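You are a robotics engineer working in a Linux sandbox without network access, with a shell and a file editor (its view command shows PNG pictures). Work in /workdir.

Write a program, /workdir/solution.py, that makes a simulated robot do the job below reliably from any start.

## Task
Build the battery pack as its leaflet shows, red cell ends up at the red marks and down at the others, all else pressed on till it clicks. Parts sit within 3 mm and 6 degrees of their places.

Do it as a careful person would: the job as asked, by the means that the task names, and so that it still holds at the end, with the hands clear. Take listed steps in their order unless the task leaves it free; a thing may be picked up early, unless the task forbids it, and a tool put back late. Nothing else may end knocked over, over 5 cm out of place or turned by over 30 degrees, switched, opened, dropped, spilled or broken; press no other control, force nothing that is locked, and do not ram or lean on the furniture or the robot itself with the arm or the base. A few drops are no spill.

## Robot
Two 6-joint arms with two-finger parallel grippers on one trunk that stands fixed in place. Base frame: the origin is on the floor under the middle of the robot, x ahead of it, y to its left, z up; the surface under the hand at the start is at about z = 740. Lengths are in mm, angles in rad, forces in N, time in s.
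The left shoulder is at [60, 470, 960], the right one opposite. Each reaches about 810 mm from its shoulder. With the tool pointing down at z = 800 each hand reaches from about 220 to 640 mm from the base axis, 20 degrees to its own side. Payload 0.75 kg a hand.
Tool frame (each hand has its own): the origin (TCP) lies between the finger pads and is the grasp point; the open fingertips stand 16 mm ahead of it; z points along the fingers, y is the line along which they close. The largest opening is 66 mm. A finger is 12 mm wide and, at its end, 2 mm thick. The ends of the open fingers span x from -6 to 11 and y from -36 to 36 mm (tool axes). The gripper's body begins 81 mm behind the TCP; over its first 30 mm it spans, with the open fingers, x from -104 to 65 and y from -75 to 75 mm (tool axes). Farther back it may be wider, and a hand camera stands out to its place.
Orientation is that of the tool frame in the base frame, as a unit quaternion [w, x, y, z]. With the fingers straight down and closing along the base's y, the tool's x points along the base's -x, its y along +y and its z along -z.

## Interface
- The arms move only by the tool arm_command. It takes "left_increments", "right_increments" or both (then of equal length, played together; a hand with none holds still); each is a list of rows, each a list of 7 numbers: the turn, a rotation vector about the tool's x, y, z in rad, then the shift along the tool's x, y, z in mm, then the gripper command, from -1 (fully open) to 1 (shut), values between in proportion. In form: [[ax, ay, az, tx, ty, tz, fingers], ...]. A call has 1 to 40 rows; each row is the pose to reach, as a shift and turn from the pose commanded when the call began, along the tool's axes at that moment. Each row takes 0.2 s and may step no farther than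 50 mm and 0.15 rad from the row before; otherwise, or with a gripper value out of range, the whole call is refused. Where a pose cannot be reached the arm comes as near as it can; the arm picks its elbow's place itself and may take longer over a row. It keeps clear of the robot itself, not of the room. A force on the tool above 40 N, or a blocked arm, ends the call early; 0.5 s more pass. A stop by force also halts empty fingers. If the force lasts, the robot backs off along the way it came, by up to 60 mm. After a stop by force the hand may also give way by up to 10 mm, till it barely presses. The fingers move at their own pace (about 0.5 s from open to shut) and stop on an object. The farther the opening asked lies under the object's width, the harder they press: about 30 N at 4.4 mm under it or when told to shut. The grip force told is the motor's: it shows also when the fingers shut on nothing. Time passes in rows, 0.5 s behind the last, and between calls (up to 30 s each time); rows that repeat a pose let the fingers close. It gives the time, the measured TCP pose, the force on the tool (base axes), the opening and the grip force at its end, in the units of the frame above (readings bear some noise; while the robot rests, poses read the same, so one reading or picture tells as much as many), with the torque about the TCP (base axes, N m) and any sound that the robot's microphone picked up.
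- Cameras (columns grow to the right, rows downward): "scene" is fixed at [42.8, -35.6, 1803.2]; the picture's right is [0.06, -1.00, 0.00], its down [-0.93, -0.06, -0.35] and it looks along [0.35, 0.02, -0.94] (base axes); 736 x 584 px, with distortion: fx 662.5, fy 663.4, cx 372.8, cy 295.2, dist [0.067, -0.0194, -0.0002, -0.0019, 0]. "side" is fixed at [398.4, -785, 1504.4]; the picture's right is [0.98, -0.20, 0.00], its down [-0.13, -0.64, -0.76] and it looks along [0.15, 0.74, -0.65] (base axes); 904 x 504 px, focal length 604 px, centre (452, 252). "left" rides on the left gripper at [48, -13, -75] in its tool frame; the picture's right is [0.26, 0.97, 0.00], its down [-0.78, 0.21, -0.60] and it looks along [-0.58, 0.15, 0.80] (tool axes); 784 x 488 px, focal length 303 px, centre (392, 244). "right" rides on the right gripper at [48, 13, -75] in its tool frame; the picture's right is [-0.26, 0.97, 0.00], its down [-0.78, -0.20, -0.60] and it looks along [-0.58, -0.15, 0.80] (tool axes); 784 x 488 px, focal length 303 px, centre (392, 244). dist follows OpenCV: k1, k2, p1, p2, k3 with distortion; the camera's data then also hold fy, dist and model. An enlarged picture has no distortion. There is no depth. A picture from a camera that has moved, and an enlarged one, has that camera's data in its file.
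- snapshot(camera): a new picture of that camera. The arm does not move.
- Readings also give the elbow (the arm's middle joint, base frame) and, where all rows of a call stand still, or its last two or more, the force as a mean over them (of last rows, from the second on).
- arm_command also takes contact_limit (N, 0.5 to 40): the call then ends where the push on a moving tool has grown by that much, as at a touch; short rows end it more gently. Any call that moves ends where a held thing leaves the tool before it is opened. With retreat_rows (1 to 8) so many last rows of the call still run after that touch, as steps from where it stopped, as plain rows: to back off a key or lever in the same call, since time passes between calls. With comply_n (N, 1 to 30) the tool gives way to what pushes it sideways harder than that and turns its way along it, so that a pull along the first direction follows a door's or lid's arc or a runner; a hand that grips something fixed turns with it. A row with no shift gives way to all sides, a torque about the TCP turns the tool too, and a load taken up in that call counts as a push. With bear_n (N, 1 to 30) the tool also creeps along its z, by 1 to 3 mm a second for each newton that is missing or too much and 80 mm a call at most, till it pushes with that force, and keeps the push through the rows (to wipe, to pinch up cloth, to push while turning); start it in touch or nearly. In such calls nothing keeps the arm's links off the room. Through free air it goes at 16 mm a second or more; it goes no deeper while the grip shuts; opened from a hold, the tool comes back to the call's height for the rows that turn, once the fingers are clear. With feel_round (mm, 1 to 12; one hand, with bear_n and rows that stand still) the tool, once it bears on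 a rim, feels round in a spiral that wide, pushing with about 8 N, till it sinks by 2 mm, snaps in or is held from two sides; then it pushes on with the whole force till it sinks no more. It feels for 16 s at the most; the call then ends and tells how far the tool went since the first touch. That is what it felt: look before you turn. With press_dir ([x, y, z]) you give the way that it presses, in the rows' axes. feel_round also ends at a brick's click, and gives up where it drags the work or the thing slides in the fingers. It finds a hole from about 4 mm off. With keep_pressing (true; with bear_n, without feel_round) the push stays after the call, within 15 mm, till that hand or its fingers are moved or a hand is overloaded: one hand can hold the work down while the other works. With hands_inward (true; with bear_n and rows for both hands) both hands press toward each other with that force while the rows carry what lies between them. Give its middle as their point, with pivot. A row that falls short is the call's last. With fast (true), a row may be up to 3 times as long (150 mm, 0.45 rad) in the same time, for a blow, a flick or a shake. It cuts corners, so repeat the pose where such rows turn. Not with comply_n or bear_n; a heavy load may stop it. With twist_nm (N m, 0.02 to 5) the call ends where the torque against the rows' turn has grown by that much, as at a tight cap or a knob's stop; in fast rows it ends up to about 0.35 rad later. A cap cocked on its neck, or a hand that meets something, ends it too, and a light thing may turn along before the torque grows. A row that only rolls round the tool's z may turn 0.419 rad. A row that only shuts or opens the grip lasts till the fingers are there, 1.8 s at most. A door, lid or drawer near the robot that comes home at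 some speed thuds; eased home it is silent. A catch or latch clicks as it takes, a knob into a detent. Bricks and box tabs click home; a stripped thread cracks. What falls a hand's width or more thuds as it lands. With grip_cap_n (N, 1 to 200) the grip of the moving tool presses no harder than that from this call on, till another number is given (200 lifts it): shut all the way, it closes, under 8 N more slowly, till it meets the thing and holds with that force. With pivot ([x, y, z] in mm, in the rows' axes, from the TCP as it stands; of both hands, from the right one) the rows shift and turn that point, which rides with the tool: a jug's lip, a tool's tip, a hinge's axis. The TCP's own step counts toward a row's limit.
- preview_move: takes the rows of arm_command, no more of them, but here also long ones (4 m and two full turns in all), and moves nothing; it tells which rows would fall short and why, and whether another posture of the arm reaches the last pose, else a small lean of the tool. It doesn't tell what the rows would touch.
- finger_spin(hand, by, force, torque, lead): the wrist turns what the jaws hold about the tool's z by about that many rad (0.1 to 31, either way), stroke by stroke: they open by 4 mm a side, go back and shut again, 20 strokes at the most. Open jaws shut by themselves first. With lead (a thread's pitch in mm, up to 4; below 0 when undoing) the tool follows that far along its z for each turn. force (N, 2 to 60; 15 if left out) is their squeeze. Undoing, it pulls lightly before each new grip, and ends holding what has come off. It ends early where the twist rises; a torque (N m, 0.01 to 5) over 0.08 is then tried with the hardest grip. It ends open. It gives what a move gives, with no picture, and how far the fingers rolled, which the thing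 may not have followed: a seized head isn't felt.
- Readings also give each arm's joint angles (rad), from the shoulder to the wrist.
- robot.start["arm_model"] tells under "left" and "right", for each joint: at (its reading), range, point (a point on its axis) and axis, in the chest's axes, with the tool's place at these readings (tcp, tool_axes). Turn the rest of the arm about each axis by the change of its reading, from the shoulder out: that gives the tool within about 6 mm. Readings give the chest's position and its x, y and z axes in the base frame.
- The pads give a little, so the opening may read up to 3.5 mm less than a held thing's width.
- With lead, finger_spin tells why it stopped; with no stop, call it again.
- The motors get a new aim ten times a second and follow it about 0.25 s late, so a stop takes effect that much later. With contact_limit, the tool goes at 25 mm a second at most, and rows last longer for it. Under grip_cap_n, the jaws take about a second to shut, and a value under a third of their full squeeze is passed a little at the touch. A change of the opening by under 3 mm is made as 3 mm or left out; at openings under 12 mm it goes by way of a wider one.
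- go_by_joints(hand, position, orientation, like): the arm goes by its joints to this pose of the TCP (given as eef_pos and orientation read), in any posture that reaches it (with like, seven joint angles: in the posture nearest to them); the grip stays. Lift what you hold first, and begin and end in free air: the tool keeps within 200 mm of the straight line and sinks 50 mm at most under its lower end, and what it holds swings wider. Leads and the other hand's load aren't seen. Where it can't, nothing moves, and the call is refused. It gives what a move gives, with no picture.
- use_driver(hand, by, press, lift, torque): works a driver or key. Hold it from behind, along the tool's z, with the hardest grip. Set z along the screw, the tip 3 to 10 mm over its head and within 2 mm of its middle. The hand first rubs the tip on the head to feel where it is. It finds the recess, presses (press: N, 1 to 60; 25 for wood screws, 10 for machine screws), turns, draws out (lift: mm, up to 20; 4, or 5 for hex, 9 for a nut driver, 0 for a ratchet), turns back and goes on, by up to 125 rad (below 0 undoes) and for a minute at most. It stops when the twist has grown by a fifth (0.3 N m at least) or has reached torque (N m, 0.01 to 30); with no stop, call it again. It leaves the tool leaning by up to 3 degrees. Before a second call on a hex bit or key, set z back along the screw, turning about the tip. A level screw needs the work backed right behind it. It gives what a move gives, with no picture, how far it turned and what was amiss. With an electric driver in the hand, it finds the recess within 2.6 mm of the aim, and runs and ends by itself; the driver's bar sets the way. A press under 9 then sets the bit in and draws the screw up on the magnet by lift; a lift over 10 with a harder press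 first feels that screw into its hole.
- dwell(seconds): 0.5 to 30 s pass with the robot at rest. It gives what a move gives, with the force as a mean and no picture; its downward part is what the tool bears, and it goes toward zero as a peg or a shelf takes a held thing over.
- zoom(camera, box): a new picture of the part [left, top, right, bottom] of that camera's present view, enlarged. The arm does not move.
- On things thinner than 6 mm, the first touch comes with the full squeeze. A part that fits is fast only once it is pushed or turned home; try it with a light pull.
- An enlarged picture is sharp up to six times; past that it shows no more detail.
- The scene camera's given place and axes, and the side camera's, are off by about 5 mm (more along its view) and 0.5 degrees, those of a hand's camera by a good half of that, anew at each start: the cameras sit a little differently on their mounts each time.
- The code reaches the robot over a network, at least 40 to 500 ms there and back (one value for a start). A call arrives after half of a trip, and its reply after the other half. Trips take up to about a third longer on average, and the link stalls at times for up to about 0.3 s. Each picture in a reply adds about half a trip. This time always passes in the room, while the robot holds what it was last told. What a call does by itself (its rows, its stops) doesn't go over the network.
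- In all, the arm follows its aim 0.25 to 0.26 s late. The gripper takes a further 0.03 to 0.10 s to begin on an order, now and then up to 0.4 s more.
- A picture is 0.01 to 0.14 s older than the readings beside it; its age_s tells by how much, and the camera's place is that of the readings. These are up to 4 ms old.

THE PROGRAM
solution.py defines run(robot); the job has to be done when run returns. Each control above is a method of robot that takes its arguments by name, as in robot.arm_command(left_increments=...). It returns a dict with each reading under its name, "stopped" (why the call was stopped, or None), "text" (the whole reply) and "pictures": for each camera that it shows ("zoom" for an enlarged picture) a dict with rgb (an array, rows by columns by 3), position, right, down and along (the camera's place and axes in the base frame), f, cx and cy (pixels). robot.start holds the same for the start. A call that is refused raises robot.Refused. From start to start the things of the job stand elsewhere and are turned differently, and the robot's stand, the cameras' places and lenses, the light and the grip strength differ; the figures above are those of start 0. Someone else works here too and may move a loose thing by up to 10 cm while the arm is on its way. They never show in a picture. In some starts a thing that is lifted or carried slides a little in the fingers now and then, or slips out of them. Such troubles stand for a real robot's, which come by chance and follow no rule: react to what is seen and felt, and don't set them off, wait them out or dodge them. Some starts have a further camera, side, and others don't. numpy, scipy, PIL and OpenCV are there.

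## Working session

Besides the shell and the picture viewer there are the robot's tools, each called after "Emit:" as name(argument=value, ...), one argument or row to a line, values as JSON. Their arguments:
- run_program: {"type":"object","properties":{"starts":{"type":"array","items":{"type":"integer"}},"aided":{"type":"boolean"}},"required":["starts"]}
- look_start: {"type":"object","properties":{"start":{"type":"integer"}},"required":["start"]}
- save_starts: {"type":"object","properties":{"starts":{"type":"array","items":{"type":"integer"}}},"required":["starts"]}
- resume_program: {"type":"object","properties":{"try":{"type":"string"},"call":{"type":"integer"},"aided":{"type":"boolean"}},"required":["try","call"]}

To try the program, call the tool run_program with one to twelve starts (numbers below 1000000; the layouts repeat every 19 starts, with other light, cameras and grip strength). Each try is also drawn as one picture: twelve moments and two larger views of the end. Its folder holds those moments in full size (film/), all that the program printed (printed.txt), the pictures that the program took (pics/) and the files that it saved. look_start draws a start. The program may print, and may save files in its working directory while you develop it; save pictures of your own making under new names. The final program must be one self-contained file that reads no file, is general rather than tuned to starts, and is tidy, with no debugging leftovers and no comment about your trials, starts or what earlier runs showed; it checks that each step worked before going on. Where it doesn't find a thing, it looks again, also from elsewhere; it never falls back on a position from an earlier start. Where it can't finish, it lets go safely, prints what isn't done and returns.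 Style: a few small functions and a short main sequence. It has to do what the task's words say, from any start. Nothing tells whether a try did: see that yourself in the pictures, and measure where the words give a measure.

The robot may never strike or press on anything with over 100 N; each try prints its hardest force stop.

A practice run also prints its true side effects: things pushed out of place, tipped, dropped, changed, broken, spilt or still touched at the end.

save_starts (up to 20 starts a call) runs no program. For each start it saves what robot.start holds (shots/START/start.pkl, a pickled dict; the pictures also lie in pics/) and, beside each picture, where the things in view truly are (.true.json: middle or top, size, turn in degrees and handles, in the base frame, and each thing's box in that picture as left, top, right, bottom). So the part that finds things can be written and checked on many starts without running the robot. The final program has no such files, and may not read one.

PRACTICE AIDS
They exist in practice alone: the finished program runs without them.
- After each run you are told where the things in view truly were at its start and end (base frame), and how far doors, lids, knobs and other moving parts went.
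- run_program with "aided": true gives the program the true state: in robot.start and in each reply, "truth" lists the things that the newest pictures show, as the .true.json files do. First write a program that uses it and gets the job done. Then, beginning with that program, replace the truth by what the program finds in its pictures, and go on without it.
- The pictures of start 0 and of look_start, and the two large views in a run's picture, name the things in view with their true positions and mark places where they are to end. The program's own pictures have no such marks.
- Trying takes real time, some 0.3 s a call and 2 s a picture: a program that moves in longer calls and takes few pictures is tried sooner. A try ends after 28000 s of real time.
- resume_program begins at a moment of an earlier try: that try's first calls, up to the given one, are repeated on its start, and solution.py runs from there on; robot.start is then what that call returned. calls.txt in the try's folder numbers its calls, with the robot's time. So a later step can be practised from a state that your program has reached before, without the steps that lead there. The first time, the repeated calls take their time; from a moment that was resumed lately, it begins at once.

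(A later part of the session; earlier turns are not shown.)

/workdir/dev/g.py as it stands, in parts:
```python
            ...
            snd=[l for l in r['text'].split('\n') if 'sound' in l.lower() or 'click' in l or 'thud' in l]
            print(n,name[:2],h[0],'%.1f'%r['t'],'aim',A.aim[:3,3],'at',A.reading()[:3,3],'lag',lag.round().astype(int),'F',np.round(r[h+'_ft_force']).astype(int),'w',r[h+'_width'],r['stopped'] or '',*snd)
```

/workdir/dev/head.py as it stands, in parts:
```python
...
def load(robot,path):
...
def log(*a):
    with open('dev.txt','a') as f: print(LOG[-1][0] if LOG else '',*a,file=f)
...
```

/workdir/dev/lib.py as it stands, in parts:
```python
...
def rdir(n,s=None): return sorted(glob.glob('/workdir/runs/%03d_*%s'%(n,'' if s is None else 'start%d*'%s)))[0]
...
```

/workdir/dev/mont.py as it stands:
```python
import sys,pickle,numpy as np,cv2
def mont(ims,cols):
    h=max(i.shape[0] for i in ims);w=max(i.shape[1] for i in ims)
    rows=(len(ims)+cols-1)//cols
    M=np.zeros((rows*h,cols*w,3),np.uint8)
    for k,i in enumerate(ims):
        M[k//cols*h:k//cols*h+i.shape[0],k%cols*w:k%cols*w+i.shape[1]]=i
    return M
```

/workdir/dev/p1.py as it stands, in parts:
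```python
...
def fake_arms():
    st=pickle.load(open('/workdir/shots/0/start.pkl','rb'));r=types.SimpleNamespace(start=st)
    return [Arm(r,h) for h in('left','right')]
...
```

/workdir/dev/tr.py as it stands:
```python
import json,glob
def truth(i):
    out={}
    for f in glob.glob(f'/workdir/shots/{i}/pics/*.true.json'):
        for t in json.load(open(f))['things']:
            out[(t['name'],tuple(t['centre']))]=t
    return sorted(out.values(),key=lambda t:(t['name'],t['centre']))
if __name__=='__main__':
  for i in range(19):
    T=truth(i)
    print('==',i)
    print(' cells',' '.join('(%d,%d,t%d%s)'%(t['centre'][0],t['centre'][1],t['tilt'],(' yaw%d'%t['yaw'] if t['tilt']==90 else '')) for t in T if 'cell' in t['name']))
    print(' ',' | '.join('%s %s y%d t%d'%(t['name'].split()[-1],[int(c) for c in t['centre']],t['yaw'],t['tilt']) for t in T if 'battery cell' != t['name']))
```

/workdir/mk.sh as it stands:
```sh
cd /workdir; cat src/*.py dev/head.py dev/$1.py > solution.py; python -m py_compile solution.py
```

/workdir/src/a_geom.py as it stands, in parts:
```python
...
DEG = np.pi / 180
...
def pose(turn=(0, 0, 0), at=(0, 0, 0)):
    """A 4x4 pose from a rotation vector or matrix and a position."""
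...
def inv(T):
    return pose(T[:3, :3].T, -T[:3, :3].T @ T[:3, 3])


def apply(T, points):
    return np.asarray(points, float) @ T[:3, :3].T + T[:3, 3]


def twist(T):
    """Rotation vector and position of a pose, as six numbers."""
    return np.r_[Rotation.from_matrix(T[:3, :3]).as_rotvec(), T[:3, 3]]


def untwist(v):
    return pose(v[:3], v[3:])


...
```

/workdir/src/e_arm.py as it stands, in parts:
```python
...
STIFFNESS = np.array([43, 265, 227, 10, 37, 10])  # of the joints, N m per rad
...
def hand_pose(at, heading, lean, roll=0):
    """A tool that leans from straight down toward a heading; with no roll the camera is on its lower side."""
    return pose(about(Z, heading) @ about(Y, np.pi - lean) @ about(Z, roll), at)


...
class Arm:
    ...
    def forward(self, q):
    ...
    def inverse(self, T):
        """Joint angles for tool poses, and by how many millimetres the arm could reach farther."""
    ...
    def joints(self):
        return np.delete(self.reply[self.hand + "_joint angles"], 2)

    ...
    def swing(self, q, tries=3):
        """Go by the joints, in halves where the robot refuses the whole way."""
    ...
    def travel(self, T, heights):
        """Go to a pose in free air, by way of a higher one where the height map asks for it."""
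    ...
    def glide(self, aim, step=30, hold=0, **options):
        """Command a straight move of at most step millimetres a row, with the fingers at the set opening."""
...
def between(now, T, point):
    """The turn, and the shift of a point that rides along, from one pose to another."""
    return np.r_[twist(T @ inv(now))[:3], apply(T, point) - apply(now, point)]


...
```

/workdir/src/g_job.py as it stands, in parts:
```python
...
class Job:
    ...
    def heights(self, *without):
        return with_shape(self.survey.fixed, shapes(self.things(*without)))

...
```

```bash
cd /workdir && ls runs/01[1-4]*/ | grep -n pkl; cat > dev/c3.py <<'E'
from lib import *
o=pickle.load(open(glob.glob('/workdir/runs/01*/j.pkl')[0],'rb'))
for side in(-1,):
    r=[x for x in o if x[0]==side];q0=r[0][1];print(q0)
    for x in r: print('%.1f'%x[6],((x[1]-q0)*1000).round().astype(int),((x[2]-q0)*1000).round().astype(int),((x[1]-x[2])*1000).round().astype(int))
E
cd dev; python c3.py
```

```text
5:hand.pkl
6:log.pkl
15:log.pkl
24:j.pkl
25:log.pkl
34:log.pkl
[0.67 0.68 1.22 0.52 0.7  1.93]
145.3 [0 0 0 0 0 0] [  2  10   9 -10   6   5] [ -2 -10  -9  10  -6  -5]
146.1 [ 5  5 -5  5  5  5] [ 2 16  4  5  8 -1] [  3 -11  -9   0  -3   6]
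146.9 [ 10  10 -10  10  10  10] [ 7 19  4  5  8  8] [  3  -9 -14   5   2   2]
147.8 [ 15  15 -15  15  15  15] [14 23  1 11  8 12] [  1  -8 -16   4   7   3]
148.8 [ 20  20 -20  20  20  20] [19 30 -8 14 19 24] [  1 -10 -12   6   1  -4]
149.6 [ 25  25 -25  25  25  25] [ 21  33 -10  18  20  24] [  4  -8 -15   7   5   1]
150.5 [ 30  30 -30  30  30  30] [ 26  40 -15  35  24  20] [  4 -10 -15  -5   6  10]
151.3 [ 35  35 -35  35  35  35] [ 32  47 -25  33  36  31] [  3 -12 -10   2  -1   4]
152.1 [ 40  40 -40  40  40  40] [ 37  47 -27  35  36  32] [  3  -7 -13   5   4   8]
153.0 [ 35  35 -35  35  35  35] [ 37  47 -27  35  40  31] [ -2 -12  -8   0  -5   4]
153.8 [ 30  30 -30  30  30  30] [ 35  47 -31  25  36  34] [ -5 -17   1   5  -6  -4]
154.7 [ 25  25 -25  25  25  25] [ 26  47 -31  23  36  31] [ -1 -22   6   2 -11  -6]
155.5 [ 20  20 -20  20  20  20] [ 21  47 -24  23  31  17] [ -1 -27   4  -3 -11   3]
156.3 [ 15  15 -15  15  15  15] [ 18  47 -20  12  26  19] [ -3 -32   5   3 -11  -4]
157.1 [ 10  10 -10  10  10  10] [ 12  47 -11   5  15  15] [ -2 -37   1   5  -5  -5]
158.1 [ 5  5 -5  5  5  5] [ 5 47 -3 12  8 -6] [  0 -42  -2  -7  -3  11]
158.9 [0 0 0 0 0 0] [ 4 38  2 -2  1 -2] [ -4 -38  -2   2  -1   2]
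159.7 [-5 -5  5 -5 -5 -5] [-5 38  4 -2  1 -4] [  0 -43   1  -3  -6  -1]
160.5 [-10 -10  10 -10 -10 -10] [ -9  35   6  -5  -1 -13] [ -1 -45   4  -5  -9   3]
161.3 [-15 -15  15 -15 -15 -15] [-14  28  13 -12  -9 -15] [ -1 -43   2  -3  -6   0]
162.2 [-20 -20  20 -20 -20 -20] [-17  24  15 -16 -11 -23] [ -3 -44   5  -4  -9   3]
163.0 [-25 -25  25 -25 -25 -25] [-21  16  27 -21 -23 -25] [ -4 -41  -2  -4  -2   0]
163.8 [-30 -30  30 -30 -30 -30] [-28  14  29 -21 -23 -37] [ -2 -44   1  -9  -7   7]
164.6 [-35 -35  35 -35 -35 -35] [-33   7  32 -30 -30 -37] [ -2 -42   3  -5  -5   2]
165.4 [-40 -40  40 -40 -40 -40] [-35   0  43 -40 -39 -36] [ -5 -40  -3   0  -1  -4]
166.2 [-35 -35  35 -35 -35 -35] [-35   0  39 -42 -30 -32] [  0 -35  -4   7  -5  -3]
167.1 [-30 -30  30 -30 -30 -30] [-29   0  39 -38 -30 -25] [ -1 -30  -9   8   0  -5]
167.9 [-25 -25  25 -25 -25 -25] [-28   0  39 -33 -30 -23] [  3 -25 -14   8   5  -2]
168.7 [-20 -20  20 -20 -20 -20] [-24   0  27 -21 -18 -25] [  4 -20  -7   1  -2   5]
169.5 [-15 -15  15 -15 -15 -15] [-17   0  27 -19 -18 -20] [  2 -15 -12   4   3   5]
170.3 [-10 -10  10 -10 -10 -10] [-14   0  20 -12 -11  -9] [  4 -10 -10   2   1  -1]
171.3 [-5 -5  5 -5 -5 -5] [-9  7 15 -7 -8 -9] [  4 -12 -10   2   3   4]
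172.1 [0 0 0 0 0 0] [-2 10 11 -5 -4 -1] [  2 -10 -11   5   4   1]
172.9 [ -6  -3  22  -1   1 -18] [ -5  10  27   9  -2 -30] [ -1 -12  -5 -10   3  12]
173.7 [20 11 13  1 11  4] [19 19 23 -7 13  5] [  1  -8 -10   8  -2  -1]
174.6 [  7  -2 -18  12 -23  -3] [  7  17 -10   5  -9   3] [  0 -18  -8   7 -14  -6]
175.4 [ -2 -13   7  -2  -5   6] [ -2  17   9   7 -11  -2] [ -1 -29  -2  -9   5   8]
176.2 [ -6  17   4  -6 -23 -16] [ -3  30   9  -2 -15 -18] [ -3 -13  -5  -4  -9   2]
177.0 [ 13  -1  -3  20 -15  -7] [12 30 -3  9 -9  1] [  1 -30  -1  11  -7  -8]
177.8 [ -6   7  -8  -7 -19   9] [ -7  30  -5  -3 -11   3] [  1 -22  -3  -4  -9   6]
178.6 [ 10  -6   2 -16  -6  17] [  9  30   2 -16  -8  13] [  1 -35   0   1   2   3]
179.5 [ 2 28 -9  7 -2  7] [ 5 37  2  0 -4 10] [ -3  -9 -12   7   1  -3]
180.3 [  0  -7 -10  37  -1 -24] [  4  37   1  28  -2 -20] [ -4 -43 -12   9   1  -4]
181.1 [-8  8 -6 16 12 -2] [-5 37  1 14  6  1] [ -3 -28  -7   2   6  -3]
181.9 [ -6 -12  -8 -18  14  19] [ -5  33   1 -16  13  17] [ -1 -45 -10  -2   1   2]
182.7 [-15 -14 -21 -12 -37 -14] [-14  28 -10 -12 -30 -18] [ -1 -42 -11   0  -8   4]
183.8 [16 -4 10 -6 21  2] [ 12  30   6 -10  17   1] [  3 -34   4   4   4   1]
184.6 [ -5  31  -4 -15   2   0] [ -7  38   8 -14   8  -9] [  2  -7 -12  -1  -6   8]
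185.4 [ 13 -11  10  10  -8   2] [ 9 31 11 11 -1 -8] [  4 -42  -2  -1  -7  10]
186.2 [-10  28  -8  -5 -13  -4] [-12  35  13   2 -13 -13] [  2  -6 -22  -7   0   9]
187.1 [  0   9  -7  -2 -17 -10] [ -5  35   2   0 -13 -11] [  5 -25 -10  -2  -4   1]
187.9 [ 33  12  -9 -16 -12   0] [ 35  35   2 -16 -13  -2] [ -2 -22 -12   0   1   2]
188.7 [  0  -9 -15  17   5  -4] [ 0 30  2 11  3 -4] [  0 -38 -18   6   2  -1]
189.5 [ -3  -6 -35   1 -13 -12] [ -2  28 -17  -3  -8  -6] [ -1 -34 -18   4  -5  -6]
190.3 [ -8   9 -14 -17   8   9] [ -5  28 -10 -14   3   5] [ -3 -19  -4  -3   4   4]
191.1 [-12   7  -3   4 -15  10] [-10  28  -5   0  -6   8] [ -2 -21   1   4  -9   2]
192.0 [ 14   8   7 -45   3   0] [ 16  28   8 -49   1   3] [ -2 -20  -2   4   2  -4]
192.8 [-2 -8  1  5 -3 -6] [-2 28  1 -3  3 -8] [  0 -35  -1   8  -6   2]
193.7 [ 15 -13  12   2 -10  -3] [ 12  28  15   9  -8 -11] [  3 -41  -3  -7  -2   7]
194.5 [-11   8   4  -7 -13   4] [-16  26  16   5 -11 -11] [  5 -17 -12 -12  -2  14]
199.1 [-11   8   4  -7 -13   4] [-16  26   8  -5  -8  -2] [  5 -17  -4  -2  -5   5]
203.8 [-11   8   4  -7 -13   4] [-16  26   8  -5  -8  -2] [  5 -17  -4  -2  -5   5]
```

```bash
cd /workdir && cat runs/014_start1/printed.txt; python - <<'E'
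import pickle
L=pickle.load(open('runs/014_start1/log.pkl','rb'))
for l in L[6:32]: print(l[0],l[1][:4],l[3]['t'],l[3]['right_joint angles'],l[3]['right_eef_pos'],l[3]['right_orientation'])
print(L[7][3]['text']);print(L[8][3]['text'])
E
```

```text
travel 5.5 [ -5.6  -2.  -10.8] [ -4.7  -2.5 -11.3] [ -4.5  -2.4 -11.2] [ -4.3  -2.3 -11.2] [ -4.2  -2.3 -11.1] [ -4.2  -2.  -11. ]
(0, 0, -20){}dwell 5.6 [-2.4 -1.2 -5.3] [-2.5 -1.2 -5.7] [-2.5 -1.2 -5.9] [-2.6 -1.2 -6.3] [-2.5 -1.3 -6.6] [-2.5 -1.4 -6.9]
(0, 0, -3){}dwell 5.5 [-2.  -1.  -5.9] [-2.2 -1.1 -6.6] [-2.3 -1.2 -7. ] [-2.4 -1.4 -7.4] [-2.5 -1.4 -7.7] [-2.8 -1.5 -8. ]
(3, 0, 0){}dwell 5.6 [ -4.9  -1.7 -10.4] [ -4.6  -1.7 -10.3] [ -4.5  -1.6 -10.3] [ -4.4  -1.6 -10.3] [ -4.4  -1.5 -10.2] [ -4.3  -1.4 -10.2]
(0, 3, 0){}dwell 5.6 [ -2.8  -3.4 -10.5] [ -2.8  -3.2 -10.5] [ -2.7  -3.2 -10.5] [ -2.7  -3.1 -10.5] [ -2.6  -3.  -10.5] [ -2.6  -2.9 -10.5]
(0, 0, 0){}dwell 5.6 [ -2.6  -2.9 -10.6] [ -2.5  -2.9 -10.6] [ -2.7  -2.9 -10.8] [ -2.7  -2.9 -10.8] [ -2.7  -2.8 -10.9] [ -2.7  -2.8 -11. ]
(0, 0, 0){}rows 4.1 [ -2.7  -2.8 -11. ] [ -2.7  -2.7 -11.1] [ -2.7  -2.7 -11.1] [ -2.7  -2.7 -11.2] [ -2.7  -2.7 -11.2] [ -2.7  -2.7 -11.3]
(0, 0, -3){}rows 4.2 [-2.4 -2.7 -8.6] [-2.4 -2.8 -8.8] [-2.5 -2.8 -9. ] [-2.7 -2.7 -9.3] [-2.7 -2.7 -9.5] [-2.8 -2.7 -9.6]
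(0, 0, -3){'step': 0.8}dwell 5.8 [-2.3 -2.3 -6.6] [-2.2 -2.4 -7.5] [-2.2 -2.4 -7.7] [-2.3 -2.4 -7.9] [-2.3 -2.2 -8.2] [-2.3 -2.2 -8.4]
(-3, 0, 0){'step': 0.8}dwell 5.5 [ -0.8  -3.8 -12.7] [ -0.9  -3.8 -12.9] [ -1.   -3.8 -13.1] [ -1.1  -3.9 -13.2] [ -1.1  -3.7 -13.2] [ -1.2  -3.7 -13.3]
(0, 0, -3){'hold': 4}dwell 5.5 [ -1.   -3.4 -10.6] [ -1.1  -3.6 -10.8] [ -1.2  -3.6 -11. ] [ -1.3  -3.7 -11.2] [ -1.5  -3.6 -11.6] [ -1.6  -3.6 -11.8]
(0, -3, 0){'hold': 4}dwell 5.6 [ -3.   -1.2 -13.7] [ -3.1  -1.3 -13.8] [ -3.1  -1.4 -14. ] [ -3.2  -1.5 -14.1] [ -3.2  -1.5 -14.2] [ -3.2  -1.6 -14.2]
(0, 0, -3){'contact_limit': 20}dwell 5.5 [ -2.9  -1.1 -10.9] [ -3.   -1.2 -11.1] [ -2.9  -1.3 -11.3] [ -2.9  -1.4 -11.5] [ -2.9  -1.5 -11.6] [ -3.   -1.5 -11.8]
(0, 0, -3){'contact_limit': 20}dwell 5.5 [ -3.1  -1.6 -10. ] [ -3.2  -1.7 -10.2] [ -3.2  -1.8 -10.5] [ -3.1  -1.9 -10.8] [ -3.1  -1.9 -10.9] [ -3.2  -2.  -11.1]
80 arm_ 85.8 [0.672, 0.684, 0.0, 1.223, 0.508, 0.702, -0.888] [510.2, -31.2, 898.6] [0.275, -0.555, 0.764, 0.179]
81 dwel 86.9 [0.672, 0.684, 0.0, 1.223, 0.51, 0.702, -0.888] [510.1, -31.2, 898.2] [0.276, -0.555, 0.765, 0.179]
82 dwel 88.0 [0.672, 0.686, 0.0, 1.225, 0.51, 0.7, -0.888] [510.1, -31.2, 898.0] [0.275, -0.555, 0.765, 0.179]
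83 dwel 89.1 [0.672, 0.686, 0.0, 1.225, 0.51, 0.7, -0.888] [510.0, -31.2, 897.6] [0.275, -0.555, 0.765, 0.179]
84 dwel 90.2 [0.672, 0.686, 0.0, 1.225, 0.51, 0.7, -0.888] [510.1, -31.3, 897.3] [0.274, -0.555, 0.765, 0.179]
85 dwel 91.4 [0.672, 0.686, 0.0, 1.225, 0.51, 0.7, -0.888] [510.1, -31.4, 897.0] [0.274, -0.555, 0.765, 0.179]
86 arm_ 92.2 [0.672, 0.691, 0.0, 1.227, 0.515, 0.695, -0.895] [510.6, -31.0, 895.0] [0.276, -0.555, 0.764, 0.179]
87 dwel 93.3 [0.672, 0.691, 0.0, 1.229, 0.515, 0.693, -0.895] [510.4, -31.1, 894.3] [0.274, -0.555, 0.764, 0.179]
88 dwel 94.4 [0.672, 0.691, 0.0, 1.229, 0.515, 0.693, -0.895] [510.3, -31.2, 893.9] [0.275, -0.555, 0.765, 0.179]
89 dwel 95.5 [0.672, 0.691, 0.0, 1.229, 0.515, 0.693, -0.895] [510.2, -31.4, 893.5] [0.274, -0.555, 0.765, 0.179]
90 dwel 96.6 [0.672, 0.691, 0.0, 1.229, 0.515, 0.693, -0.895] [510.1, -31.4, 893.2] [0.274, -0.555, 0.765, 0.179]
91 dwel 97.7 [0.672, 0.691, 0.0, 1.23, 0.515, 0.693, -0.895] [509.8, -31.5, 892.9] [0.273, -0.555, 0.765, 0.179]
92 arm_ 98.5 [0.672, 0.696, 0.0, 1.227, 0.515, 0.693, -0.897] [510.7, -31.7, 890.5] [0.272, -0.555, 0.765, 0.179]
93 dwel 99.7 [0.672, 0.698, 0.0, 1.227, 0.515, 0.693, -0.897] [511.0, -31.7, 890.6] [0.272, -0.555, 0.765, 0.179]
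94 dwel 100.8 [0.67, 0.698, 0.0, 1.225, 0.515, 0.693, -0.897] [511.1, -31.6, 890.6] [0.272, -0.555, 0.765, 0.179]
95 dwel 101.9 [0.67, 0.698, 0.0, 1.225, 0.515, 0.693, -0.897] [511.2, -31.6, 890.6] [0.272, -0.555, 0.765, 0.179]
96 dwel 103.0 [0.67, 0.698, 0.0, 1.225, 0.515, 0.693, -0.897] [511.2, -31.5, 890.7] [0.272, -0.555, 0.765, 0.179]
97 dwel 104.1 [0.67, 0.698, 0.0, 1.223, 0.515, 0.693, -0.897] [511.3, -31.4, 890.7] [0.273, -0.555, 0.765, 0.179]
98 arm_ 104.9 [0.67, 0.705, 0.0, 1.215, 0.513, 0.696, -0.892] [512.8, -30.4, 890.4] [0.273, -0.554, 0.766, 0.179]
99 dwel 106.0 [0.67, 0.705, 0.0, 1.213, 0.513, 0.696, -0.892] [512.8, -30.2, 890.4] [0.273, -0.554, 0.766, 0.179]
100 dwel 107.2 [0.67, 0.707, 0.0, 1.213, 0.513, 0.696, -0.892] [512.9, -30.2, 890.4] [0.273, -0.554, 0.766, 0.179]
101 dwel 108.3 [0.67, 0.707, 0.0, 1.211, 0.511, 0.696, -0.892] [512.9, -30.1, 890.4] [0.273, -0.554, 0.766, 0.179]
102 dwel 109.4 [0.67, 0.707, 0.0, 1.211, 0.511, 0.696, -0.892] [513.0, -30.0, 890.4] [0.273, -0.554, 0.766, 0.179]
103 dwel 110.5 [0.67, 0.707, 0.0, 1.211, 0.511, 0.696, -0.892] [513.0, -29.9, 890.4] [0.273, -0.554, 0.766, 0.179]
104 arm_ 111.3 [0.67, 0.707, 0.0, 1.211, 0.511, 0.696, -0.892] [513.0, -29.9, 890.3] [0.273, -0.554, 0.766, 0.179]
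105 dwel 112.4 [0.67, 0.707, 0.0, 1.21, 0.511, 0.696, -0.892] [513.1, -29.9, 890.3] [0.273, -0.554, 0.766, 0.179]
t: 86.9
left_eef_pos: [288.5, 539.7, 996.4]
left_orientation: [-0.006, -0.002, 1.0, 0.0]
left_ft_force: [1.0, 1.0, 0.1]
left_mean force: [1.04, 0.08, -0.39]
left_moment: [0.01, 0.0, -0.01]
left_width: 66.0
left_gripper_force: 0.0
left_joint angles: [-0.293, -0.365, 0.0, 2.155, -0.003, 1.363, -0.29]
left_elbow: [11.0, 454.8, 1262.0]
right_eef_pos: [510.1, -31.2, 898.2]
right_orientation: [0.276, -0.555, 0.765, 0.179]
right_ft_force: [1.5, 0.7, 3.3]
right_mean force: [0.94, 0.58, 3.35]
right_moment: [-0.15, 0.11, 0.12]
right_width: 66.0
right_gripper_force: 0.1
right_joint angles: [0.672, 0.684, 0.0, 1.223, 0.51, 0.702, -0.888]
right_elbow: [244.9, -322.9, 1155.3]
chest position: [-0.1, -0.0, 960.1]
chest axes: [[1.0, 0.0, 0.0], [0.0, 1.0, 0.0], [0.0, 0.0, 1.0]]
t: 88.0
left_eef_pos: [288.5, 539.7, 996.4]
left_orientation: [-0.006, -0.002, 1.0, 0.0]
left_ft_force: [1.9, 0.2, 0.1]
left_mean force: [0.87, 0.1, -0.19]
left_moment: [-0.02, -0.02, 0.0]
left_width: 66.0
left_gripper_force: 0.0
left_joint angles: [-0.293, -0.365, 0.0, 2.155, -0.003, 1.363, -0.29]
left_elbow: [11.0, 454.8, 1262.0]
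right_eef_pos: [510.1, -31.2, 898.0]
right_orientation: [0.275, -0.555, 0.765, 0.179]
right_ft_force: [-0.3, 0.8, 3.1]
right_mean force: [0.82, 0.6, 3.2]
right_moment: [-0.14, 0.16, 0.1]
right_width: 66.0
right_gripper_force: 0.1
right_joint angles: [0.672, 0.686, 0.0, 1.225, 0.51, 0.7, -0.888]
right_elbow: [244.9, -322.9, 1155.3]
chest position: [-0.1, -0.0, 960.1]
chest axes: [[1.0, 0.0, 0.0], [0.0, 1.0, 0.0], [0.0, 0.0, 1.0]]
```

```bash
cd /workdir && cat > dev/c3.py <<'E'
from p1 import *
o=pickle.load(open(glob.glob('/workdir/runs/01*/j.pkl')[0],'rb'));arms=fake_arms()
for A in arms:
    r=[x for x in o if x[0]==A.side];q0=r[0][1]
    d=np.array([A.inverse(x[3])[0]-x[2] for x in r])*1000;print(A.hand,q0,'inv(reading)-joints mean',d.mean(0),'sd',d.std(0))
    for x in r[:14]+r[-5:]:
        m=twist(inv(A.forward(x[1]))@x[3]);print('%.1f'%x[6],((x[1]-x[2])*1000).round().astype(int),((x[1]-A.inverse(x[3])[0])*1000).round().astype(int),(m[:3]*1000).round(),m[3:].round(1))
E
cd dev; python c3.py
```

```text
left [ 0.79  0.81  0.98  0.24  0.7  -0.4 ] inv(reading)-joints mean [ 0.09 -1.98  2.67  0.3  -1.7   0.69] sd [0.64 0.93 1.37 1.67 1.52 1.61]
80.4 [ -3 -10 -15   3  -5   0] [ -3  -8 -16   6  -4  -3] [ 5. 29.  1.] [11.7 -3.   7.3]
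81.2 [  2  -7 -18  -2   3   7] [  3  -6 -20  -3   5   6] [ 3. 20. -2.] [10.7  0.6  6.3]
82.1 [  4  -9 -18   3   1   5] [  3  -7 -19   3   0   4] [ 1. 25.  0.] [11.6  0.9  6.5]
82.9 [  2  -9 -16   8   1   1] [  2  -7 -19   7   1   0] [-1. 27. -0.] [12.2  1.   7. ]
83.8 [  3  -9 -14   8  -1  -1] [  3  -8 -18   5   4   0] [-2. 23. -3.] [11.2  2.1  6.9]
84.6 [  3  -8 -15   7   4  -1] [  2  -6 -17  11   5  -5] [-5. 21. -2.] [10.   2.3  6. ]
85.5 [  3  -8 -20   7   7   0] [  3  -6 -22   5   7   1] [-3. 22. -2.] [11.4  2.1  6.6]
86.3 [  1  -8 -16   7   0  -2] [  0  -7 -20   9   1  -3] [-2. 27. -2.] [11.8  0.9  7. ]
87.1 [  1  -5 -21   7   7   2] [  0  -1 -26   5  10   3] [-3. 19.  2.] [10.1  1.   5.5]
87.9 [ -3 -10 -16  -2  -2  -2] [ -3  -7 -19  -3   0   0] [ 8. 25. -5.] [11.2 -2.9  7.4]
88.7 [ -2 -15 -11  -5  -3   2] [ -2 -12 -15  -8  -1   4] [11. 26. -5.] [11.8 -2.6  8.8]
89.7 [  0 -20  -8  -8   0   2] [ -2 -17 -12  -7   1   0] [10. 25. -9.] [12.4 -2.4 10.7]
90.5 [ -4 -25  -7  -5   2   2] [ -4 -24  -8  -5   2   3] [11. 28. -3.] [13.6 -3.7 13.2]
91.3 [ -3 -28  -3   6   1  -4] [ -4 -27  -7   7   3  -6] [ 4. 31. -3.] [15.  -2.4 14.7]
129.0 [  0 -32 -24   1  -1   2] [  0 -29 -28   3   1  -2] [ 9. 55. -8.] [26.4 -2.2 18.7]
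129.8 [ -3 -27 -11  -4   5   1] [ -2 -24 -15  -4   6   1] [10. 31. -6.] [16.3 -3.6 14.5]
130.6 [  4 -29 -17  -3  -3   4] [  5 -26 -19  -2  -3   3] [10. 45. -8.] [21.3  0.  15.5]
135.2 [  4 -27 -14  -1  -5   4] [  4 -24 -18  -4   0   4] [10. 40. -7.] [19.4 -0.6 14.7]
139.9 [  4 -25 -12  -1  -5   4] [  3 -24 -15  -2  -4   2] [10. 40. -7.] [18.5 -0.6 13.8]
right [0.67 0.68 1.22 0.52 0.7  1.93] inv(reading)-joints mean [ 0.31 -1.36  1.29 -1.41  0.5   2.03] sd [0.66 0.73 1.33 1.69 1.61 1.55]
145.3 [ -2 -10  -9  10  -6  -5] [ -2  -9  -8  13 -11  -8] [ 19. -23.   2.] [-8.  -6.   5.6]
146.1 [  3 -11  -9   0  -3   6] [  3 -10 -10   0  -4   4] [ 15. -15.   6.] [-9.  -3.7  5.5]
146.9 [  3  -9 -14   5   2   2] [  1  -8 -14   9   1  -2] [ 10. -20.   3.] [-9.5 -3.6  5.5]
147.8 [  1  -8 -16   4   7   3] [  1  -5 -20   3   7   4] [  9. -16.   3.] [-9.3 -4.   5.3]
148.8 [  1 -10 -12   6   1  -4] [  0  -8 -13   9   1  -9] [ 11. -20.   9.] [-9.1 -4.1  5.9]
149.6 [  4  -8 -15   7   5   1] [  3  -7 -16   9   4  -1] [  7. -20.   3.] [-10.3  -2.6   5.2]
150.5 [  4 -10 -15  -5   6  10] [  4  -8 -18  -4   7   8] [  8. -13.   8.] [-10.1  -2.5   5.8]
151.3 [  3 -12 -10   2  -1   4] [  3 -10 -10   3  -2   2] [ 12. -17.   6.] [-9.3 -2.9  5.8]
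152.1 [  3  -7 -13   5   4   8] [  3  -5 -15   5   2   6] [  8. -17.  -0.] [-9.2 -2.2  4.2]
153.0 [ -2 -12  -8   0  -5   4] [ -2 -10 -10   1  -4   0] [ 17. -15.   4.] [-7.2 -5.5  6.4]
153.8 [ -5 -17   1   5  -6  -4] [ -5 -16  -1  10  -7  -8] [ 17. -19.   3.] [-6.9 -5.7  8.1]
154.7 [ -1 -22   6   2 -11  -6] [ -2 -21   4   4 -12  -9] [ 23. -18.  10.] [-7.8 -5.4  9.2]
155.5 [ -1 -27   4  -3 -11   3] [ -1 -26   3  -1 -11   0] [ 27. -20.   7.] [-10.1  -6.3  11.4]
156.3 [ -3 -32   5   3 -11  -4] [ -4 -31   4   5 -11  -7] [ 29. -25.   9.] [-11.3  -8.   13.9]
192.8 [  0 -35  -1   8  -6   2] [ -1 -33  -3  11  -6  -3] [ 28. -32.   5.] [-15.3  -8.4  15.2]
193.7 [  3 -41  -3  -7  -2   7] [  2 -39  -3  -5  -3   5] [ 31. -26.  14.] [-17.   -8.1  17.4]
194.5 [  5 -17 -12 -12  -2  14] [  5 -16 -13 -10  -5  12] [ 24. -17.   9.] [-12.   -6.    8.7]
199.1 [  5 -17  -4  -2  -5   5] [  5 -16  -5  -2  -7   3] [ 18. -16.   8.] [-10.2  -3.5   7.2]
203.8 [  5 -17  -4  -2  -5   5] [  4 -16  -4   2  -6   2] [ 17. -18.   6.] [-10.1  -3.7   7.4]
```

```bash
cd /workdir && sed -i "s/print(n,name\[:2\],h\[0\],'%.1f'%r\['t'\],'aim',A.aim\[:3,3\],'at',A.reading()\[:3,3\],'lag'/c=A.inverse(A.aim)[0];q=A.inverse(A.reading())[0];dc,dq=[(1000*(u-w)).round().astype(int) for u,w in zip((c,q),getattr(A,'last',(c,q)))];A.last=c,q;print(n,name[:2],h[0],'%.1f'%r['t'],'at',A.reading()[:3,3],'dc',dc,'dq',dq,'lag'/" dev/g.py && cd dev && python g.py 16 150 195 | cut -c1-150
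```

```text
150 go r 155.9 at [ 354.1 -111.9  892.3] dc [ 0  0  0  0  0  0] dq [ 0  0  0  0  0  0] lag [  3  -5 -11  -4 -11   2] F [-3 -5  2] w 26.8 
151 zoom left 
152 zoom right 
153 ar l 157.8 at [ 524.0   18.8  909.6] dc [ 0  0  0  0  0  0] dq [ 0  0  0  0  0  0] lag [  1 -16  -4   0   0   7] F [ 5 -3  2] w 16.8 
154 ar l 158.7 at [ 520.6   16.9  905.5] dc [ 11  -8  16 -12 -10  20] dq [ 8  1 10 -7 -7 18] lag [  6 -23   1  -5  -3  10] F [ 7 -5  2] w 16.8 
155 ar l 159.7 at [ 517.9   16.3  904.1] dc [  5 -10  -2  -9   6   9] dq [  7  -1   2 -13   5  13] lag [  4 -33  -1   0  -5   5] F [ 1 -1 -3] w 16.8 
156 ar l 160.7 at [ 517.5   16.6  904.2] dc [-1 -9 -9  1  8  1] dq [ 1  0 -2 -4  5  6] lag [  3 -43 -10   1  -1   4] F [ 8 -7 -2] w 16.8 
157 ar l 161.9 at [ 517.7   15.9  911.6] dc [-1 -9 -8  4  3 -4] dq [ -1  -7 -10   3  10   1] lag [  2 -45  -7   5  -8  -2] F [ 9 -8 -3] w 16.8 
158 ar l 162.7 at [ 519.0   14.6  914.7] dc [ 0  1  0  0 -7 -4] dq [  0  -5   3   3 -12  -2] lag [  2 -41  -7   1  -5  -4] F [10 -9 -2] w 16.8 
159 ar l 163.5 at [ 520.3   14.1  913.4] dc [ -1   2  12   3 -10  -9] dq [  0   2   2   0 -10 -14] lag [  0 -39  -2   3  -1  -2] F [ 15 -12  -1] w 16.
160 ar l 164.4 at [ 519.3   14.2  912.9] dc [-1  0 12  3 -2  2] dq [ 0  0  2  5  3 -2] lag [  0 -40   6   3  -4   2] F [ 12 -11   0] w 16.8 
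161 ar l 165.2 at [ 518.0   15.7  907.6] dc [ 0 -1  0 -5  6  8] dq [ 1 -1 16 -5 -8  6] lag [ -1 -39  -8   1   7   6] F [ 15 -13   0] w 16.8 
162 ar l 166.0 at [ 518.0   15.8  907.7] dc [ 0  0  0 -1 -3  0] dq [ 0  0  0  0  0  0] lag [ -1 -39  -8   1   4   6] F [ 15 -13  -1] w 16.8 
163 ar l 166.8 at [ 518.0   15.9  907.9] dc [ 0  0  0  0 -4  0] dq [ 0 -1  1 -1  0  3] lag [ -1 -38  -8   2   0   4] F [ 4 -3 -4] w 16.8 
164 ar l 167.7 at [ 518.8   15.7  909.2] dc [ 0  0  0  0 -4 -2] dq [ 0  0 -3 -2  0 -2] lag [ -1 -38  -6   1  -4   3] F [ 9 -7 -2] w 16.8 
165 ar l 168.6 at [ 519.8   14.6  908.6] dc [ 0 10  0  2 -5 -3] dq [ -1   0   7   8 -15 -10] lag [ -1 -26 -11   0   8   5] F [ 3 -4 -1] w 16.8 
166 ar l 169.4 at [ 519.2   15.2  908.6] dc [ 0  9  0  0 -2 -1] dq [ 0 -1  0 -3  5  1] lag [ -1 -16 -10   1   0   6] F [-10   9  -2] w 16.8 
167 zoom left 
168 zoom right 
169 ar l 171.2 at [ 521.3   16.1  905.9] dc [  5 -10  17 -16 -16  49] dq [  1   1   7 -13 -15  49] lag [  4 -28  -1  -2  -2   6] F [ 5 -5  0] w 16.8 
170 ar l 172.0 at [ 519.1   15.9  903.0] dc [  4 -10  12  -6  -4  10] dq [ 3  1  7 -1  0  5] lag [  6 -38   4  -5  -3   9] F [12 -9  0] w 16.8 
171 ar l 173.0 at [ 515.7   17.6  902.6] dc [  2 -15  -8  -9  15  13] dq [  4  -4   2 -15  18  22] lag [  4 -49  -8  -1  -6   2] F [ 1 -1 -6] w 16.8 
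172 ar l 174.2 at [ 516.0   15.0  915.2] dc [ -1 -10 -15   3   4  -4] dq [  2 -17  -4   4  -1 -10] lag [  0 -43 -19  -1  -1   5] F [ 4 -4 -4] w 16.8 
173 ar l 175.1 at [ 517.3   14.9  916.2] dc [ -3   7   5   4 -15  -4] dq [-1 -3  4  0 -9  2] lag [ -3 -34 -13   3  -9   0] F [ 0  1 -3] w 16.8 
174 ar l 176.1 at [ 519.6   13.2  918.0] dc [-3  8  4  4 -8 -6] dq [  0   0   0   4 -16  -5] lag [ -4 -26  -9   3  -1   0] F [ 6 -5  0] w 16.8 
175 ar l 177.1 at [ 520.7   15.4  915.2] dc [-2  7  8  1  3 -3] dq [ -6   1   8   9  -5 -11] lag [ -1 -19  -9  -4   7   5] F [ 5 -4  1] w 16.8 
176 ar l 178.0 at [ 520.1   17.3  914.1] dc [ 3  7  0 -7  7  7] dq [  0   1  -3 -10  12   4] lag [  2 -13  -9  -2   3  11] F [-2  1  0] w 16.8 
177 ar l 178.8 at [ 519.6   17.3  913.8] dc [ 0  0  0  9  2 -1] dq [ 0  1 -1  3  3  6] lag [  2 -12  -9   6   4   1] F [ 0  0  1] w 16.8 
178 ar l 179.6 at [ 517.4   15.7  913.2] dc [ 0  1  0  7  0 -6] dq [  0   0   4  16  -1 -12] lag [  2 -14 -13  -3   4   9] F [ 5 -5  2] w 16.8 
179 ar l 180.4 at [ 517.5   17.5  912.6] dc [ 0  0  0 -7 -3  3] dq [  0  -1   0 -12   6  13] lag [  2 -12 -13   1  -4   0] F [-10   9  -2] w 16.8 
180 ar l 181.2 at [ 519.4   16.6  913.3] dc [ 0  1  0  3 -9 -6] dq [-1  1 -2  1 -9 -4] lag [  2 -12 -11   4  -3  -5] F [-1  2  1] w 16.8 
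181 ar l 182.1 at [ 518.4   16.1  913.5] dc [ 0  0  0  3  2 -4] dq [ 0 -2  3  7 -1 -9] lag [  3 -12 -13   0  -4  -3] F [-11   9  -2] w 16.8 
182 ar l 182.9 at [ 519.9   14.4  913.7] dc [ 0 10  0 -1 -5 -1] dq [  1   3  -3   1 -10  -4] lag [  3  -5 -11  -2   3   4] F [ 2 -2  2] w 16.8 
183 ar l 183.7 at [ 520.2   14.3  907.3] dc [ 0  9  0 -1 -1  0] dq [ 0 11  0  1 -4  2] lag [  3  -3 -11  -5   6   4] F [ 1  0  3] w 16.8 
184 ar l 184.7 at [ 519.1   16.8  899.2] dc [ 0  8  0 -4  5  0] dq [ 0 10  0 -9 10  4] lag [  3  -8 -13   0   4  -1] F [-7  7  0] w 16.8 
185 ar l 185.8 at [ 518.5   16.4  889.6] dc [ 0 11  0  5 -9 -6] dq [ 1 16  0  3 -4 -7] lag [  2 -12 -10   6  -4  -2] F [-12  11   0] w 16.8 
186 ar l 186.8 at [ 518.9   15.1  885.6] dc [  0  11   0   3 -12  -4] dq [ 0  8  0  7 -9 -8] lag [  2 -10  -8   2  -7   1] F [-4  4  1] w 16.8 
187 ar l 187.8 at [ 520.3   13.5  882.5] dc [ 0 10  0 -1 -8  1] dq [  0   8  -3   4 -11  -5] lag [ 2 -7 -8 -5 -4  9] F [-1  2  2] w 16.8 
188 ar l 188.8 at [ 522.0   14.9  876.8] dc [ 0  9  0 -5  0  4] dq [-1  8  2 -9 -9  9] lag [ 2 -8 -8  1  4  1] F [-2  2  2] w 16.8 
189 ar l 189.8 at [ 519.7   15.7  869.0] dc [ 0  9  0  6  1 -6] dq [ 1 10  2 -1  4 -1] lag [  2  -8 -10   6   2   0] F [-5  4  1] w 16.8 
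190 ar l 190.9 at [ 519.4   16.3  856.8] dc [  1 -16  57  12 -64 -19] dq [  0   2  40  10 -51 -15] lag [  4 -26   5   7 -11  -3] F [ 7 -6  0] w 16.8 
191 ar l 191.9 at [ 519.5   15.6  853.6] dc [  0  11   0   6 -12  -9] dq [  0   0  13   9 -21  -8] lag [  4 -15  -9   6   1  -7] F [ 6 -2  1] w 16.8 
192 ar l 192.7 at [ 519.5   14.4  852.1] dc [ 0 10  0  3 -8 -8] dq [  0   3   1   9  -7 -13] lag [ 4 -7 -8  0 -2 -1] F [-2  3  2] w 16.8 
193 ar l 193.6 at [ 519.0   14.5  844.5] dc [ 0 10  0  0 -6 -2] dq [  0  11   4   5  -9 -11] lag [  4 -11 -10  -5  -2   6] F [-9  8  0] w 16.8 
194 ar l 194.5 at [ 518.7   14.7  842.0] dc [ 0  2  0 -5 -2  7] dq [ 1  6 -4 -5  4  8] lag [  4 -12  -8 -10  -6  10] F [-4  4  1] w 16.8 
195 ar l 195.9 at [ 519.6   15.3  841.7] dc [ 0  0  0  0  0  0] dq [ 1 -2  4 -8 -7  6] lag [  2 -12  -8   1  -2   3] F [-2  3  2] w 26.8 
```

```bash
cd /workdir && cat > dev/x13.py <<'E'
def dev_main(robot):
    job=load(robot,'/workdir/runs/010_start1/state73.pkl');h=job.heights();H=job.holder.T;A=job.arms[0];rng=np.random.default_rng(1)
    T=hand_pose(apply(H,(0,0,150)),-60*DEG,38*DEG);A.travel(T,h);q0=A.inverse(A.aim)[0]-[0,.017,.003,0,0,0];A.glide(A.forward(q0),hold=4)
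    steps=np.cumsum(rng.normal(0,.005,(10,6))*[0,0,0,1,1,1],0)
    for mode in 'row','hold','go','slow':
        log(mode)
        for dq in steps:
            t=A.reply['t']
            if mode=='go': A.swing(q0+dq)
            else: A.glide(A.forward(q0+dq),hold=4*(mode=='hold'),step=.3 if mode=='slow' else 30)
            f=lambda:((A.joints()-q0)*1000).round().astype(int)
            a=f();t=A.reply['t']-t;A.reply=robot.dwell(seconds=.5)
            log('%.1f'%t,(dq*1000).round().astype(int)[3:],a,f())
        A.glide(A.forward(q0),hold=4)
E
bash mk.sh x13
```

```text
(no output)
```

Emit:
resume_program(
  try="runs/010_start1",
  call=73,
)

```text
start 1: the program ran to its end; ended at 178 s after 86 calls; force stops 0; side effects: none; picture: runs/017_start1/film.png
truly, at the start (base frame, mm): battery cell middle [556.0, 234.0, 783.0], turned -90.0 degrees; battery cell middle [556.0, 90.0, 783.0], turned -90.0 degrees; battery cell middle [469.0, 125.0, 783.0], turned -57.0 degrees; battery cell middle [496.0, 282.0, 783.0], turned -90.0 degrees; battery cell middle [587.0, 132.0, 783.0], turned -63.0 degrees; battery cell middle [452.0, 174.0, 783.0], turned 129.0 degrees; battery cell middle [556.0, 186.0, 783.0], turned -90.0 degrees; battery cell middle [459.0, 17.0, 783.0], turned 123.0 degrees; battery cell middle [556.0, 282.0, 783.0], turned -90.0 degrees; battery cell middle [433.0, 239.0, 783.0], turned -55.0 degrees; protection board middle [466.0, -220.0, 767.0], turned -90.0 degrees; blade fuse middle [280.0, 21.0, 745.0], turned 42.0 degrees; terminal block middle [381.0, -144.0, 765.0], turned 108.0 degrees; charge gauge middle [391.0, -2.0, 759.0], turned 105.0 degrees; battery lid middle [561.0, -220.0, 781.0], turned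 -90.0 degrees; release button middle [572.0, 31.0, 758.0], turned 132.0 degrees
truly, at the end (base frame, mm): battery cell middle [556.0, 234.0, 783.0], turned -90.0 degrees; battery cell middle [556.0, 90.0, 783.0], turned -90.0 degrees; battery cell middle [469.0, 125.0, 783.0], turned -57.0 degrees; battery cell middle [496.0, 282.0, 783.0], turned -90.0 degrees; battery cell middle [587.0, 132.0, 783.0], turned -63.0 degrees; battery cell middle [452.0, 174.0, 783.0], turned 129.0 degrees; battery cell middle [556.0, 186.0, 783.0], turned -90.0 degrees; battery cell middle [459.0, 17.0, 783.0], turned 123.0 degrees; battery cell middle [556.0, 282.0, 783.0], turned -90.0 degrees; battery cell middle [433.0, 239.0, 783.0], turned -55.0 degrees; protection board middle [466.0, -220.0, 767.0], turned -90.0 degrees; blade fuse middle [280.0, 21.0, 745.0], turned 42.0 degrees; terminal block middle [381.0, -144.0, 765.0], turned 108.0 degrees; charge gauge middle [391.0, -2.0, 759.0], turned 105.0 degrees; battery lid middle [561.0, -220.0, 781.0], turned -90.0 degrees; release button middle [572.0, 31.0, 758.0], turned 132.0 degrees
```

```bash
cd /workdir && cat runs/017_start1/dev.txt
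```

```text
75 row
77 0.8 [-7  5  2] [ 3 25 14 -3 -2  0] [ 1 25 16 -3 -3  0]
79 0.8 [-5  5  5] [ 1 25 16 -3 -3  0] [ 1 24 16 -3 -3  0]
81 0.8 [-2  5  4] [ 1 24 16 -3 -3  0] [ 1 24 16 -5 -3  0]
83 0.8 [-3 11  9] [ 1 24 16 -3 11  2] [ 1 24 16 -3  9  5]
85 0.8 [-6 12 10] [ 1 24 16 -3  9  5] [ 1 24 16 -5  9  5]
87 0.8 [ 5 16 13] [ 1 24 16  2  9  5] [ 1 24 14  4  9  5]
89 0.8 [ 5 10 10] [ 1 24 14  4 11  9] [ 1 24 14  4 11  9]
91 0.9 [ 6 10  7] [ 1 22 12  4 14 11] [ 1 22 12  4 14 11]
93 0.9 [ 2 13  4] [ 1 22 12  2 14 11] [ 1 22 12  2 14 11]
95 0.9 [2 7 3] [ 1 22 11  0  7  7] [ 1 22 11  0  7  7]
96 hold
98 1.6 [-7  5  2] [ 1 22 12 -9 -3  4] [ 1 22 12 -9 -3  4]
100 1.6 [-5  5  5] [ 1 22 12 -9  5  4] [ 1 22 12 -9  5  4]
102 1.6 [-2  5  4] [ 1 22 11 -9  5  4] [ 1 22 11 -9  5  4]
104 1.6 [-3 11  9] [  1  22   9 -12  12  14] [  1  22   9 -12  12  14]
106 1.6 [-6 12 10] [  1  22   9 -10  14  12] [  1  22   9 -10  14  12]
108 1.6 [ 5 16 13] [ 1 22  9  0 21 12] [ 1 22  7  0 21 12]
110 1.6 [ 5 10 10] [ 1 22  7  4 21  9] [ 1 22  5  4 21  9]
112 1.6 [ 6 10  7] [ 1 22  5  4 21  9] [ 1 22  4  4 21  9]
114 1.6 [ 2 13  4] [ 1 22  4  4 16  7] [ 1 22  4  4 16  7]
116 1.7 [2 7 3] [ 1 22  5  4  9  4] [ 1 22  5  4  9  4]
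117 go
119 0.8 [-7  5  2] [  1  22   5 -12   7   5] [  1  22   5 -14   7   5]
121 0.8 [-5  5  5] [  1  22   5 -14   7   5] [  1  22   5 -14   7   5]
123 0.8 [-2  5  4] [ 1 22  4 -3 16  4] [ 1 22  4  0 12  0]
125 0.8 [-3 11  9] [ 1 22  4 -3 12  7] [ 1 22  4 -3 12  7]
127 0.8 [-6 12 10] [ 1 22  4 -3 12  7] [ 1 22  4 -3 12  7]
129 0.9 [ 5 16 13] [ 1 22  5  2 12 11] [ 1 22  7  2 12 11]
131 0.8 [ 5 10 10] [ 1 22  5  4 19 11] [ 1 22  5  4 19 11]
133 0.8 [ 6 10  7] [ 1 22  4  4 19 11] [ 1 22  4  2 16 11]
135 0.8 [ 2 13  4] [ 1 22  4  2 14  9] [ 1 22  5  2 14  9]
137 0.8 [2 7 3] [ 1 22  5  2 14  9] [ 1 22  5  2 14  9]
138 slow
140 1.7 [-7  5  2] [ 1 22  4 -5  5  0] [ 1 22  4 -5  5  0]
142 0.8 [-5  5  5] [ 1 22  5 -5  4  0] [ 1 22  5 -3  4  0]
144 1.0 [-2  5  4] [ 1 22  5 -3  5  0] [ 1 22  5 -3  5  0]
146 1.6 [-3 11  9] [ 1 22  7 -3  5  7] [ 1 22  9 -3  5  7]
148 1.0 [-6 12 10] [ 1 22  9 -3  5  7] [ 1 22  9 -3  5  7]
150 1.6 [ 5 16 13] [ 1 22  9  2 19 12] [ 1 22 11  2 18 14]
152 1.6 [ 5 10 10] [ 1 20  9 -2 19 16] [ 1 20  7 -2 19 16]
154 0.9 [ 6 10  7] [ 1 22  7 -2 18 16] [ 1 22  7 -2 18 16]
156 1.5 [ 2 13  4] [ 1 22  7  2 18  2] [ 1 22  7  2 18  2]
158 1.6 [2 7 3] [ 1 20  5  2 18  2] [ 1 22  5  2 18  2]
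```

```bash
cd /workdir && for d in runs/007_* runs/009_* runs/010_*; do echo -n "$d "; stat -c '%y' $d/solution.py $d/*.pkl 2>/dev/null | cut -c12-19 | tr '\n' ' '; tail -1 $d/calls.txt; done; nproc
```

```text
runs/007_start19 13:17:18 15 5.0 s zoom
runs/007_start20 13:17:01 12 4.0 s zoom
runs/007_start21 13:17:18 15 6.3 s zoom
runs/007_start22 13:16:59 15 7.7 s zoom
runs/007_start23 13:16:38 15 5.8 s zoom
runs/007_start24 13:17:00 15 5.7 s zoom
runs/007_start25 13:17:01 15 9.2 s zoom
runs/007_start26 13:16:40 15 5.5 s zoom
runs/007_start27 13:16:41 19 14.7 s zoom
runs/007_start28 13:16:40 19 12.6 s zoom
runs/009_start1 13:46:32 13:48:25 13:48:25 57 95.9 s go_by_joints
runs/009_start4 13:46:32 13:48:18 13:48:18 52 93.6 s go_by_joints
runs/010_start1 13:51:40 13:53:26 13:53:26 73 76.6 s zoom
runs/010_start4 13:51:40 13:53:18 13:53:18 65 81.0 s zoom
2
```

```bash
cd /workdir && cat > dev/c4.py <<'E'
from p1 import *
L=pickle.load(open(rdir(17)+'/log.pkl','rb'));A=fake_arms()[0];rows=[]
for n,name,k,r,m in L:
    A.reply=r
    if name=='go_by_joints':
        w,x,y,z=k['orientation'];A.aim=pose(Rotation.from_quat([x,y,z,w]).as_matrix(),k['position'])
    if name=='arm_command': A.aim=A.aim@untwist(np.array(k['left_increments'][-1][:6]))
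    if name=='dwell':
        q=A.joints();P=A.forward(q+1e-4*np.eye(7)[:,:6]);J=np.array([between(P[6],T,np.zeros(3)) for T in P[:6]])/1e-4
        tau=J[:,:3]@r['left_moment']+J[:,3:]@r['left_mean force']/1000
        c=A.inverse(A.aim)[0];rows.append(np.r_[(c-q)*1000,-tau/STIFFNESS*1000])
rows=np.array(rows);np.set_printoptions(precision=0)
for r in rows[:24]: print(r[:6],r[6:],r[:6]-r[6:]-(rows[:,:6]-rows[:,6:]).mean(0))
np.set_printoptions(precision=2);d=rows[:,:6]-rows[:,6:];print(d.std(0));print(np.corrcoef(d.T))
E
cd dev; python c4.py
```

```text
[ -1. -25. -16.  -4.   7.   3.] [14.  0. 10. -2. 44. -2.] [-14.  -4. -18.  -3. -37.   4.]
[ -1. -24. -16.  -2.   7.   5.] [ 3. -2.  1.  0.  8. -0.] [-3. -1. -9. -4. -1.  5.]
[ -1. -24. -16.   3.   8.   4.] [-1. -3.  1. -5.  9. -1.] [ 0. -0. -9.  6. -1.  5.]
[ -1. -24. -16.  -1.   2.   4.] [ 1. -2.  0.  0.  3.  0.] [-2. -1. -9. -2. -1.  3.]
[ -1. -24. -16.  -1.   3.   5.] [ 3. -2.  0.  4.  3.  0.] [-4. -1. -9. -6. -0.  4.]
[ -1. -24. -14.   0.   6.   8.] [-8. -2. -1.  6.  1.  8.] [ 7. -1. -5. -7.  5. -0.]
[ -1. -24. -14.   1.  -2.   1.] [-3. -4. -3.  7. -6.  4.] [ 2.  1. -3. -8.  4. -4.]
[ -1. -22. -12.   2.  -5.  -4.] [ -1.  -4.  -8.   6. -27.  -4.] [ 0.  4.  4. -6. 22. -0.]
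[ -1. -22. -12.  -1.  -1.  -6.] [ 6. -1.  1. -8.  3. -8.] [-6. -0. -5.  6. -4.  1.]
[ -1. -22. -11.   1.  -0.  -4.] [  1.  -2.  -2.  -8.  -1. -10.] [-2.  2. -2.  8.  1.  6.]
[ -1. -22. -12.   2.   7.  -1.] [10.  1.  6. -7. 31. -6.] [-10.  -1. -11.   8. -24.   4.]
[ -1. -22. -12.   4.  -1.   1.] [-12.  -4.  -7.  10. -22.   7.] [11.  3.  3. -8. 22. -6.]
[ -1. -22. -11.   7.  -0.  -0.] [-11.  -5. -10.   4. -37.   2.] [10.  4.  7.  1. 36. -2.]
[ -1. -22.  -9.   8.  -1.  -5.] [-6. -2. -3.  7. -8.  6.] [  6.   2.   2.   0.   8. -12.]
[ -1. -22.  -9.   4.  -2.  -2.] [ -7.  -3.  -6.  10. -19.   5.] [ 6.  2.  4. -7. 18. -8.]
[ -1. -22.  -7.   4.  -6.   1.] [-12.  -4.  -8.  11. -27.   6.] [12.  3.  8. -8. 21. -6.]
[ -1. -22.  -5.   1. -12.   1.] [-18.  -2.  -7.   3. -31.   7.] [17.  1. 10. -3. 20. -7.]
[ -1. -22.  -4.   2. -12.  -2.] [-10.  -5. -12.  14. -44.   5.] [  9.   4.  15. -14.  33.  -7.]
[ -1. -22.  -4.  -3.  -3.  -2.] [  3.   2.   4. -14.  14.  -8.] [ -3.  -2.  -0.  10. -17.   5.]
[ -1. -22.  -5.  -3.  -2.  -1.] [  6.   3.   7. -13.  25.  -8.] [ -7.  -3.  -4.   9. -27.   7.]
[ -1. -22.  -5.   7.  -3.  -2.] [-1. -0. -1. -7. -1. -3.] [ 0. -0.  3. 13. -2. -0.]
[ -1. -22.  -5.   9.  -3.   0.] [ 2. -1. -1. -5. -2. -8.] [-3.  1.  4. 12. -1.  7.]
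[ -1. -22.  -4.  -2.  -7.   4.] [-1.  1.  3.  2.  8.  4.] [  0.  -2.   1.  -6. -15.  -0.]
[ -1. -22.  -4.  -1.  -1.   2.] [-0.  0.  1. -5.  4. -1.] [-0. -1.  3.  3. -5.  2.]
[ 7.09  2.67  7.69  7.77 20.35  5.12]
[[ 1.    0.74  0.76 -0.48  0.82 -0.7 ]
 [ 0.74  1.    0.77 -0.47  0.96 -0.49]
 [ 0.76  0.77  1.   -0.35  0.81 -0.52]
 [-0.48 -0.47 -0.35  1.   -0.5   0.51]
 [ 0.82  0.96  0.81 -0.5   1.   -0.5 ]
 [-0.7  -0.49 -0.52  0.51 -0.5   1.  ]]
```

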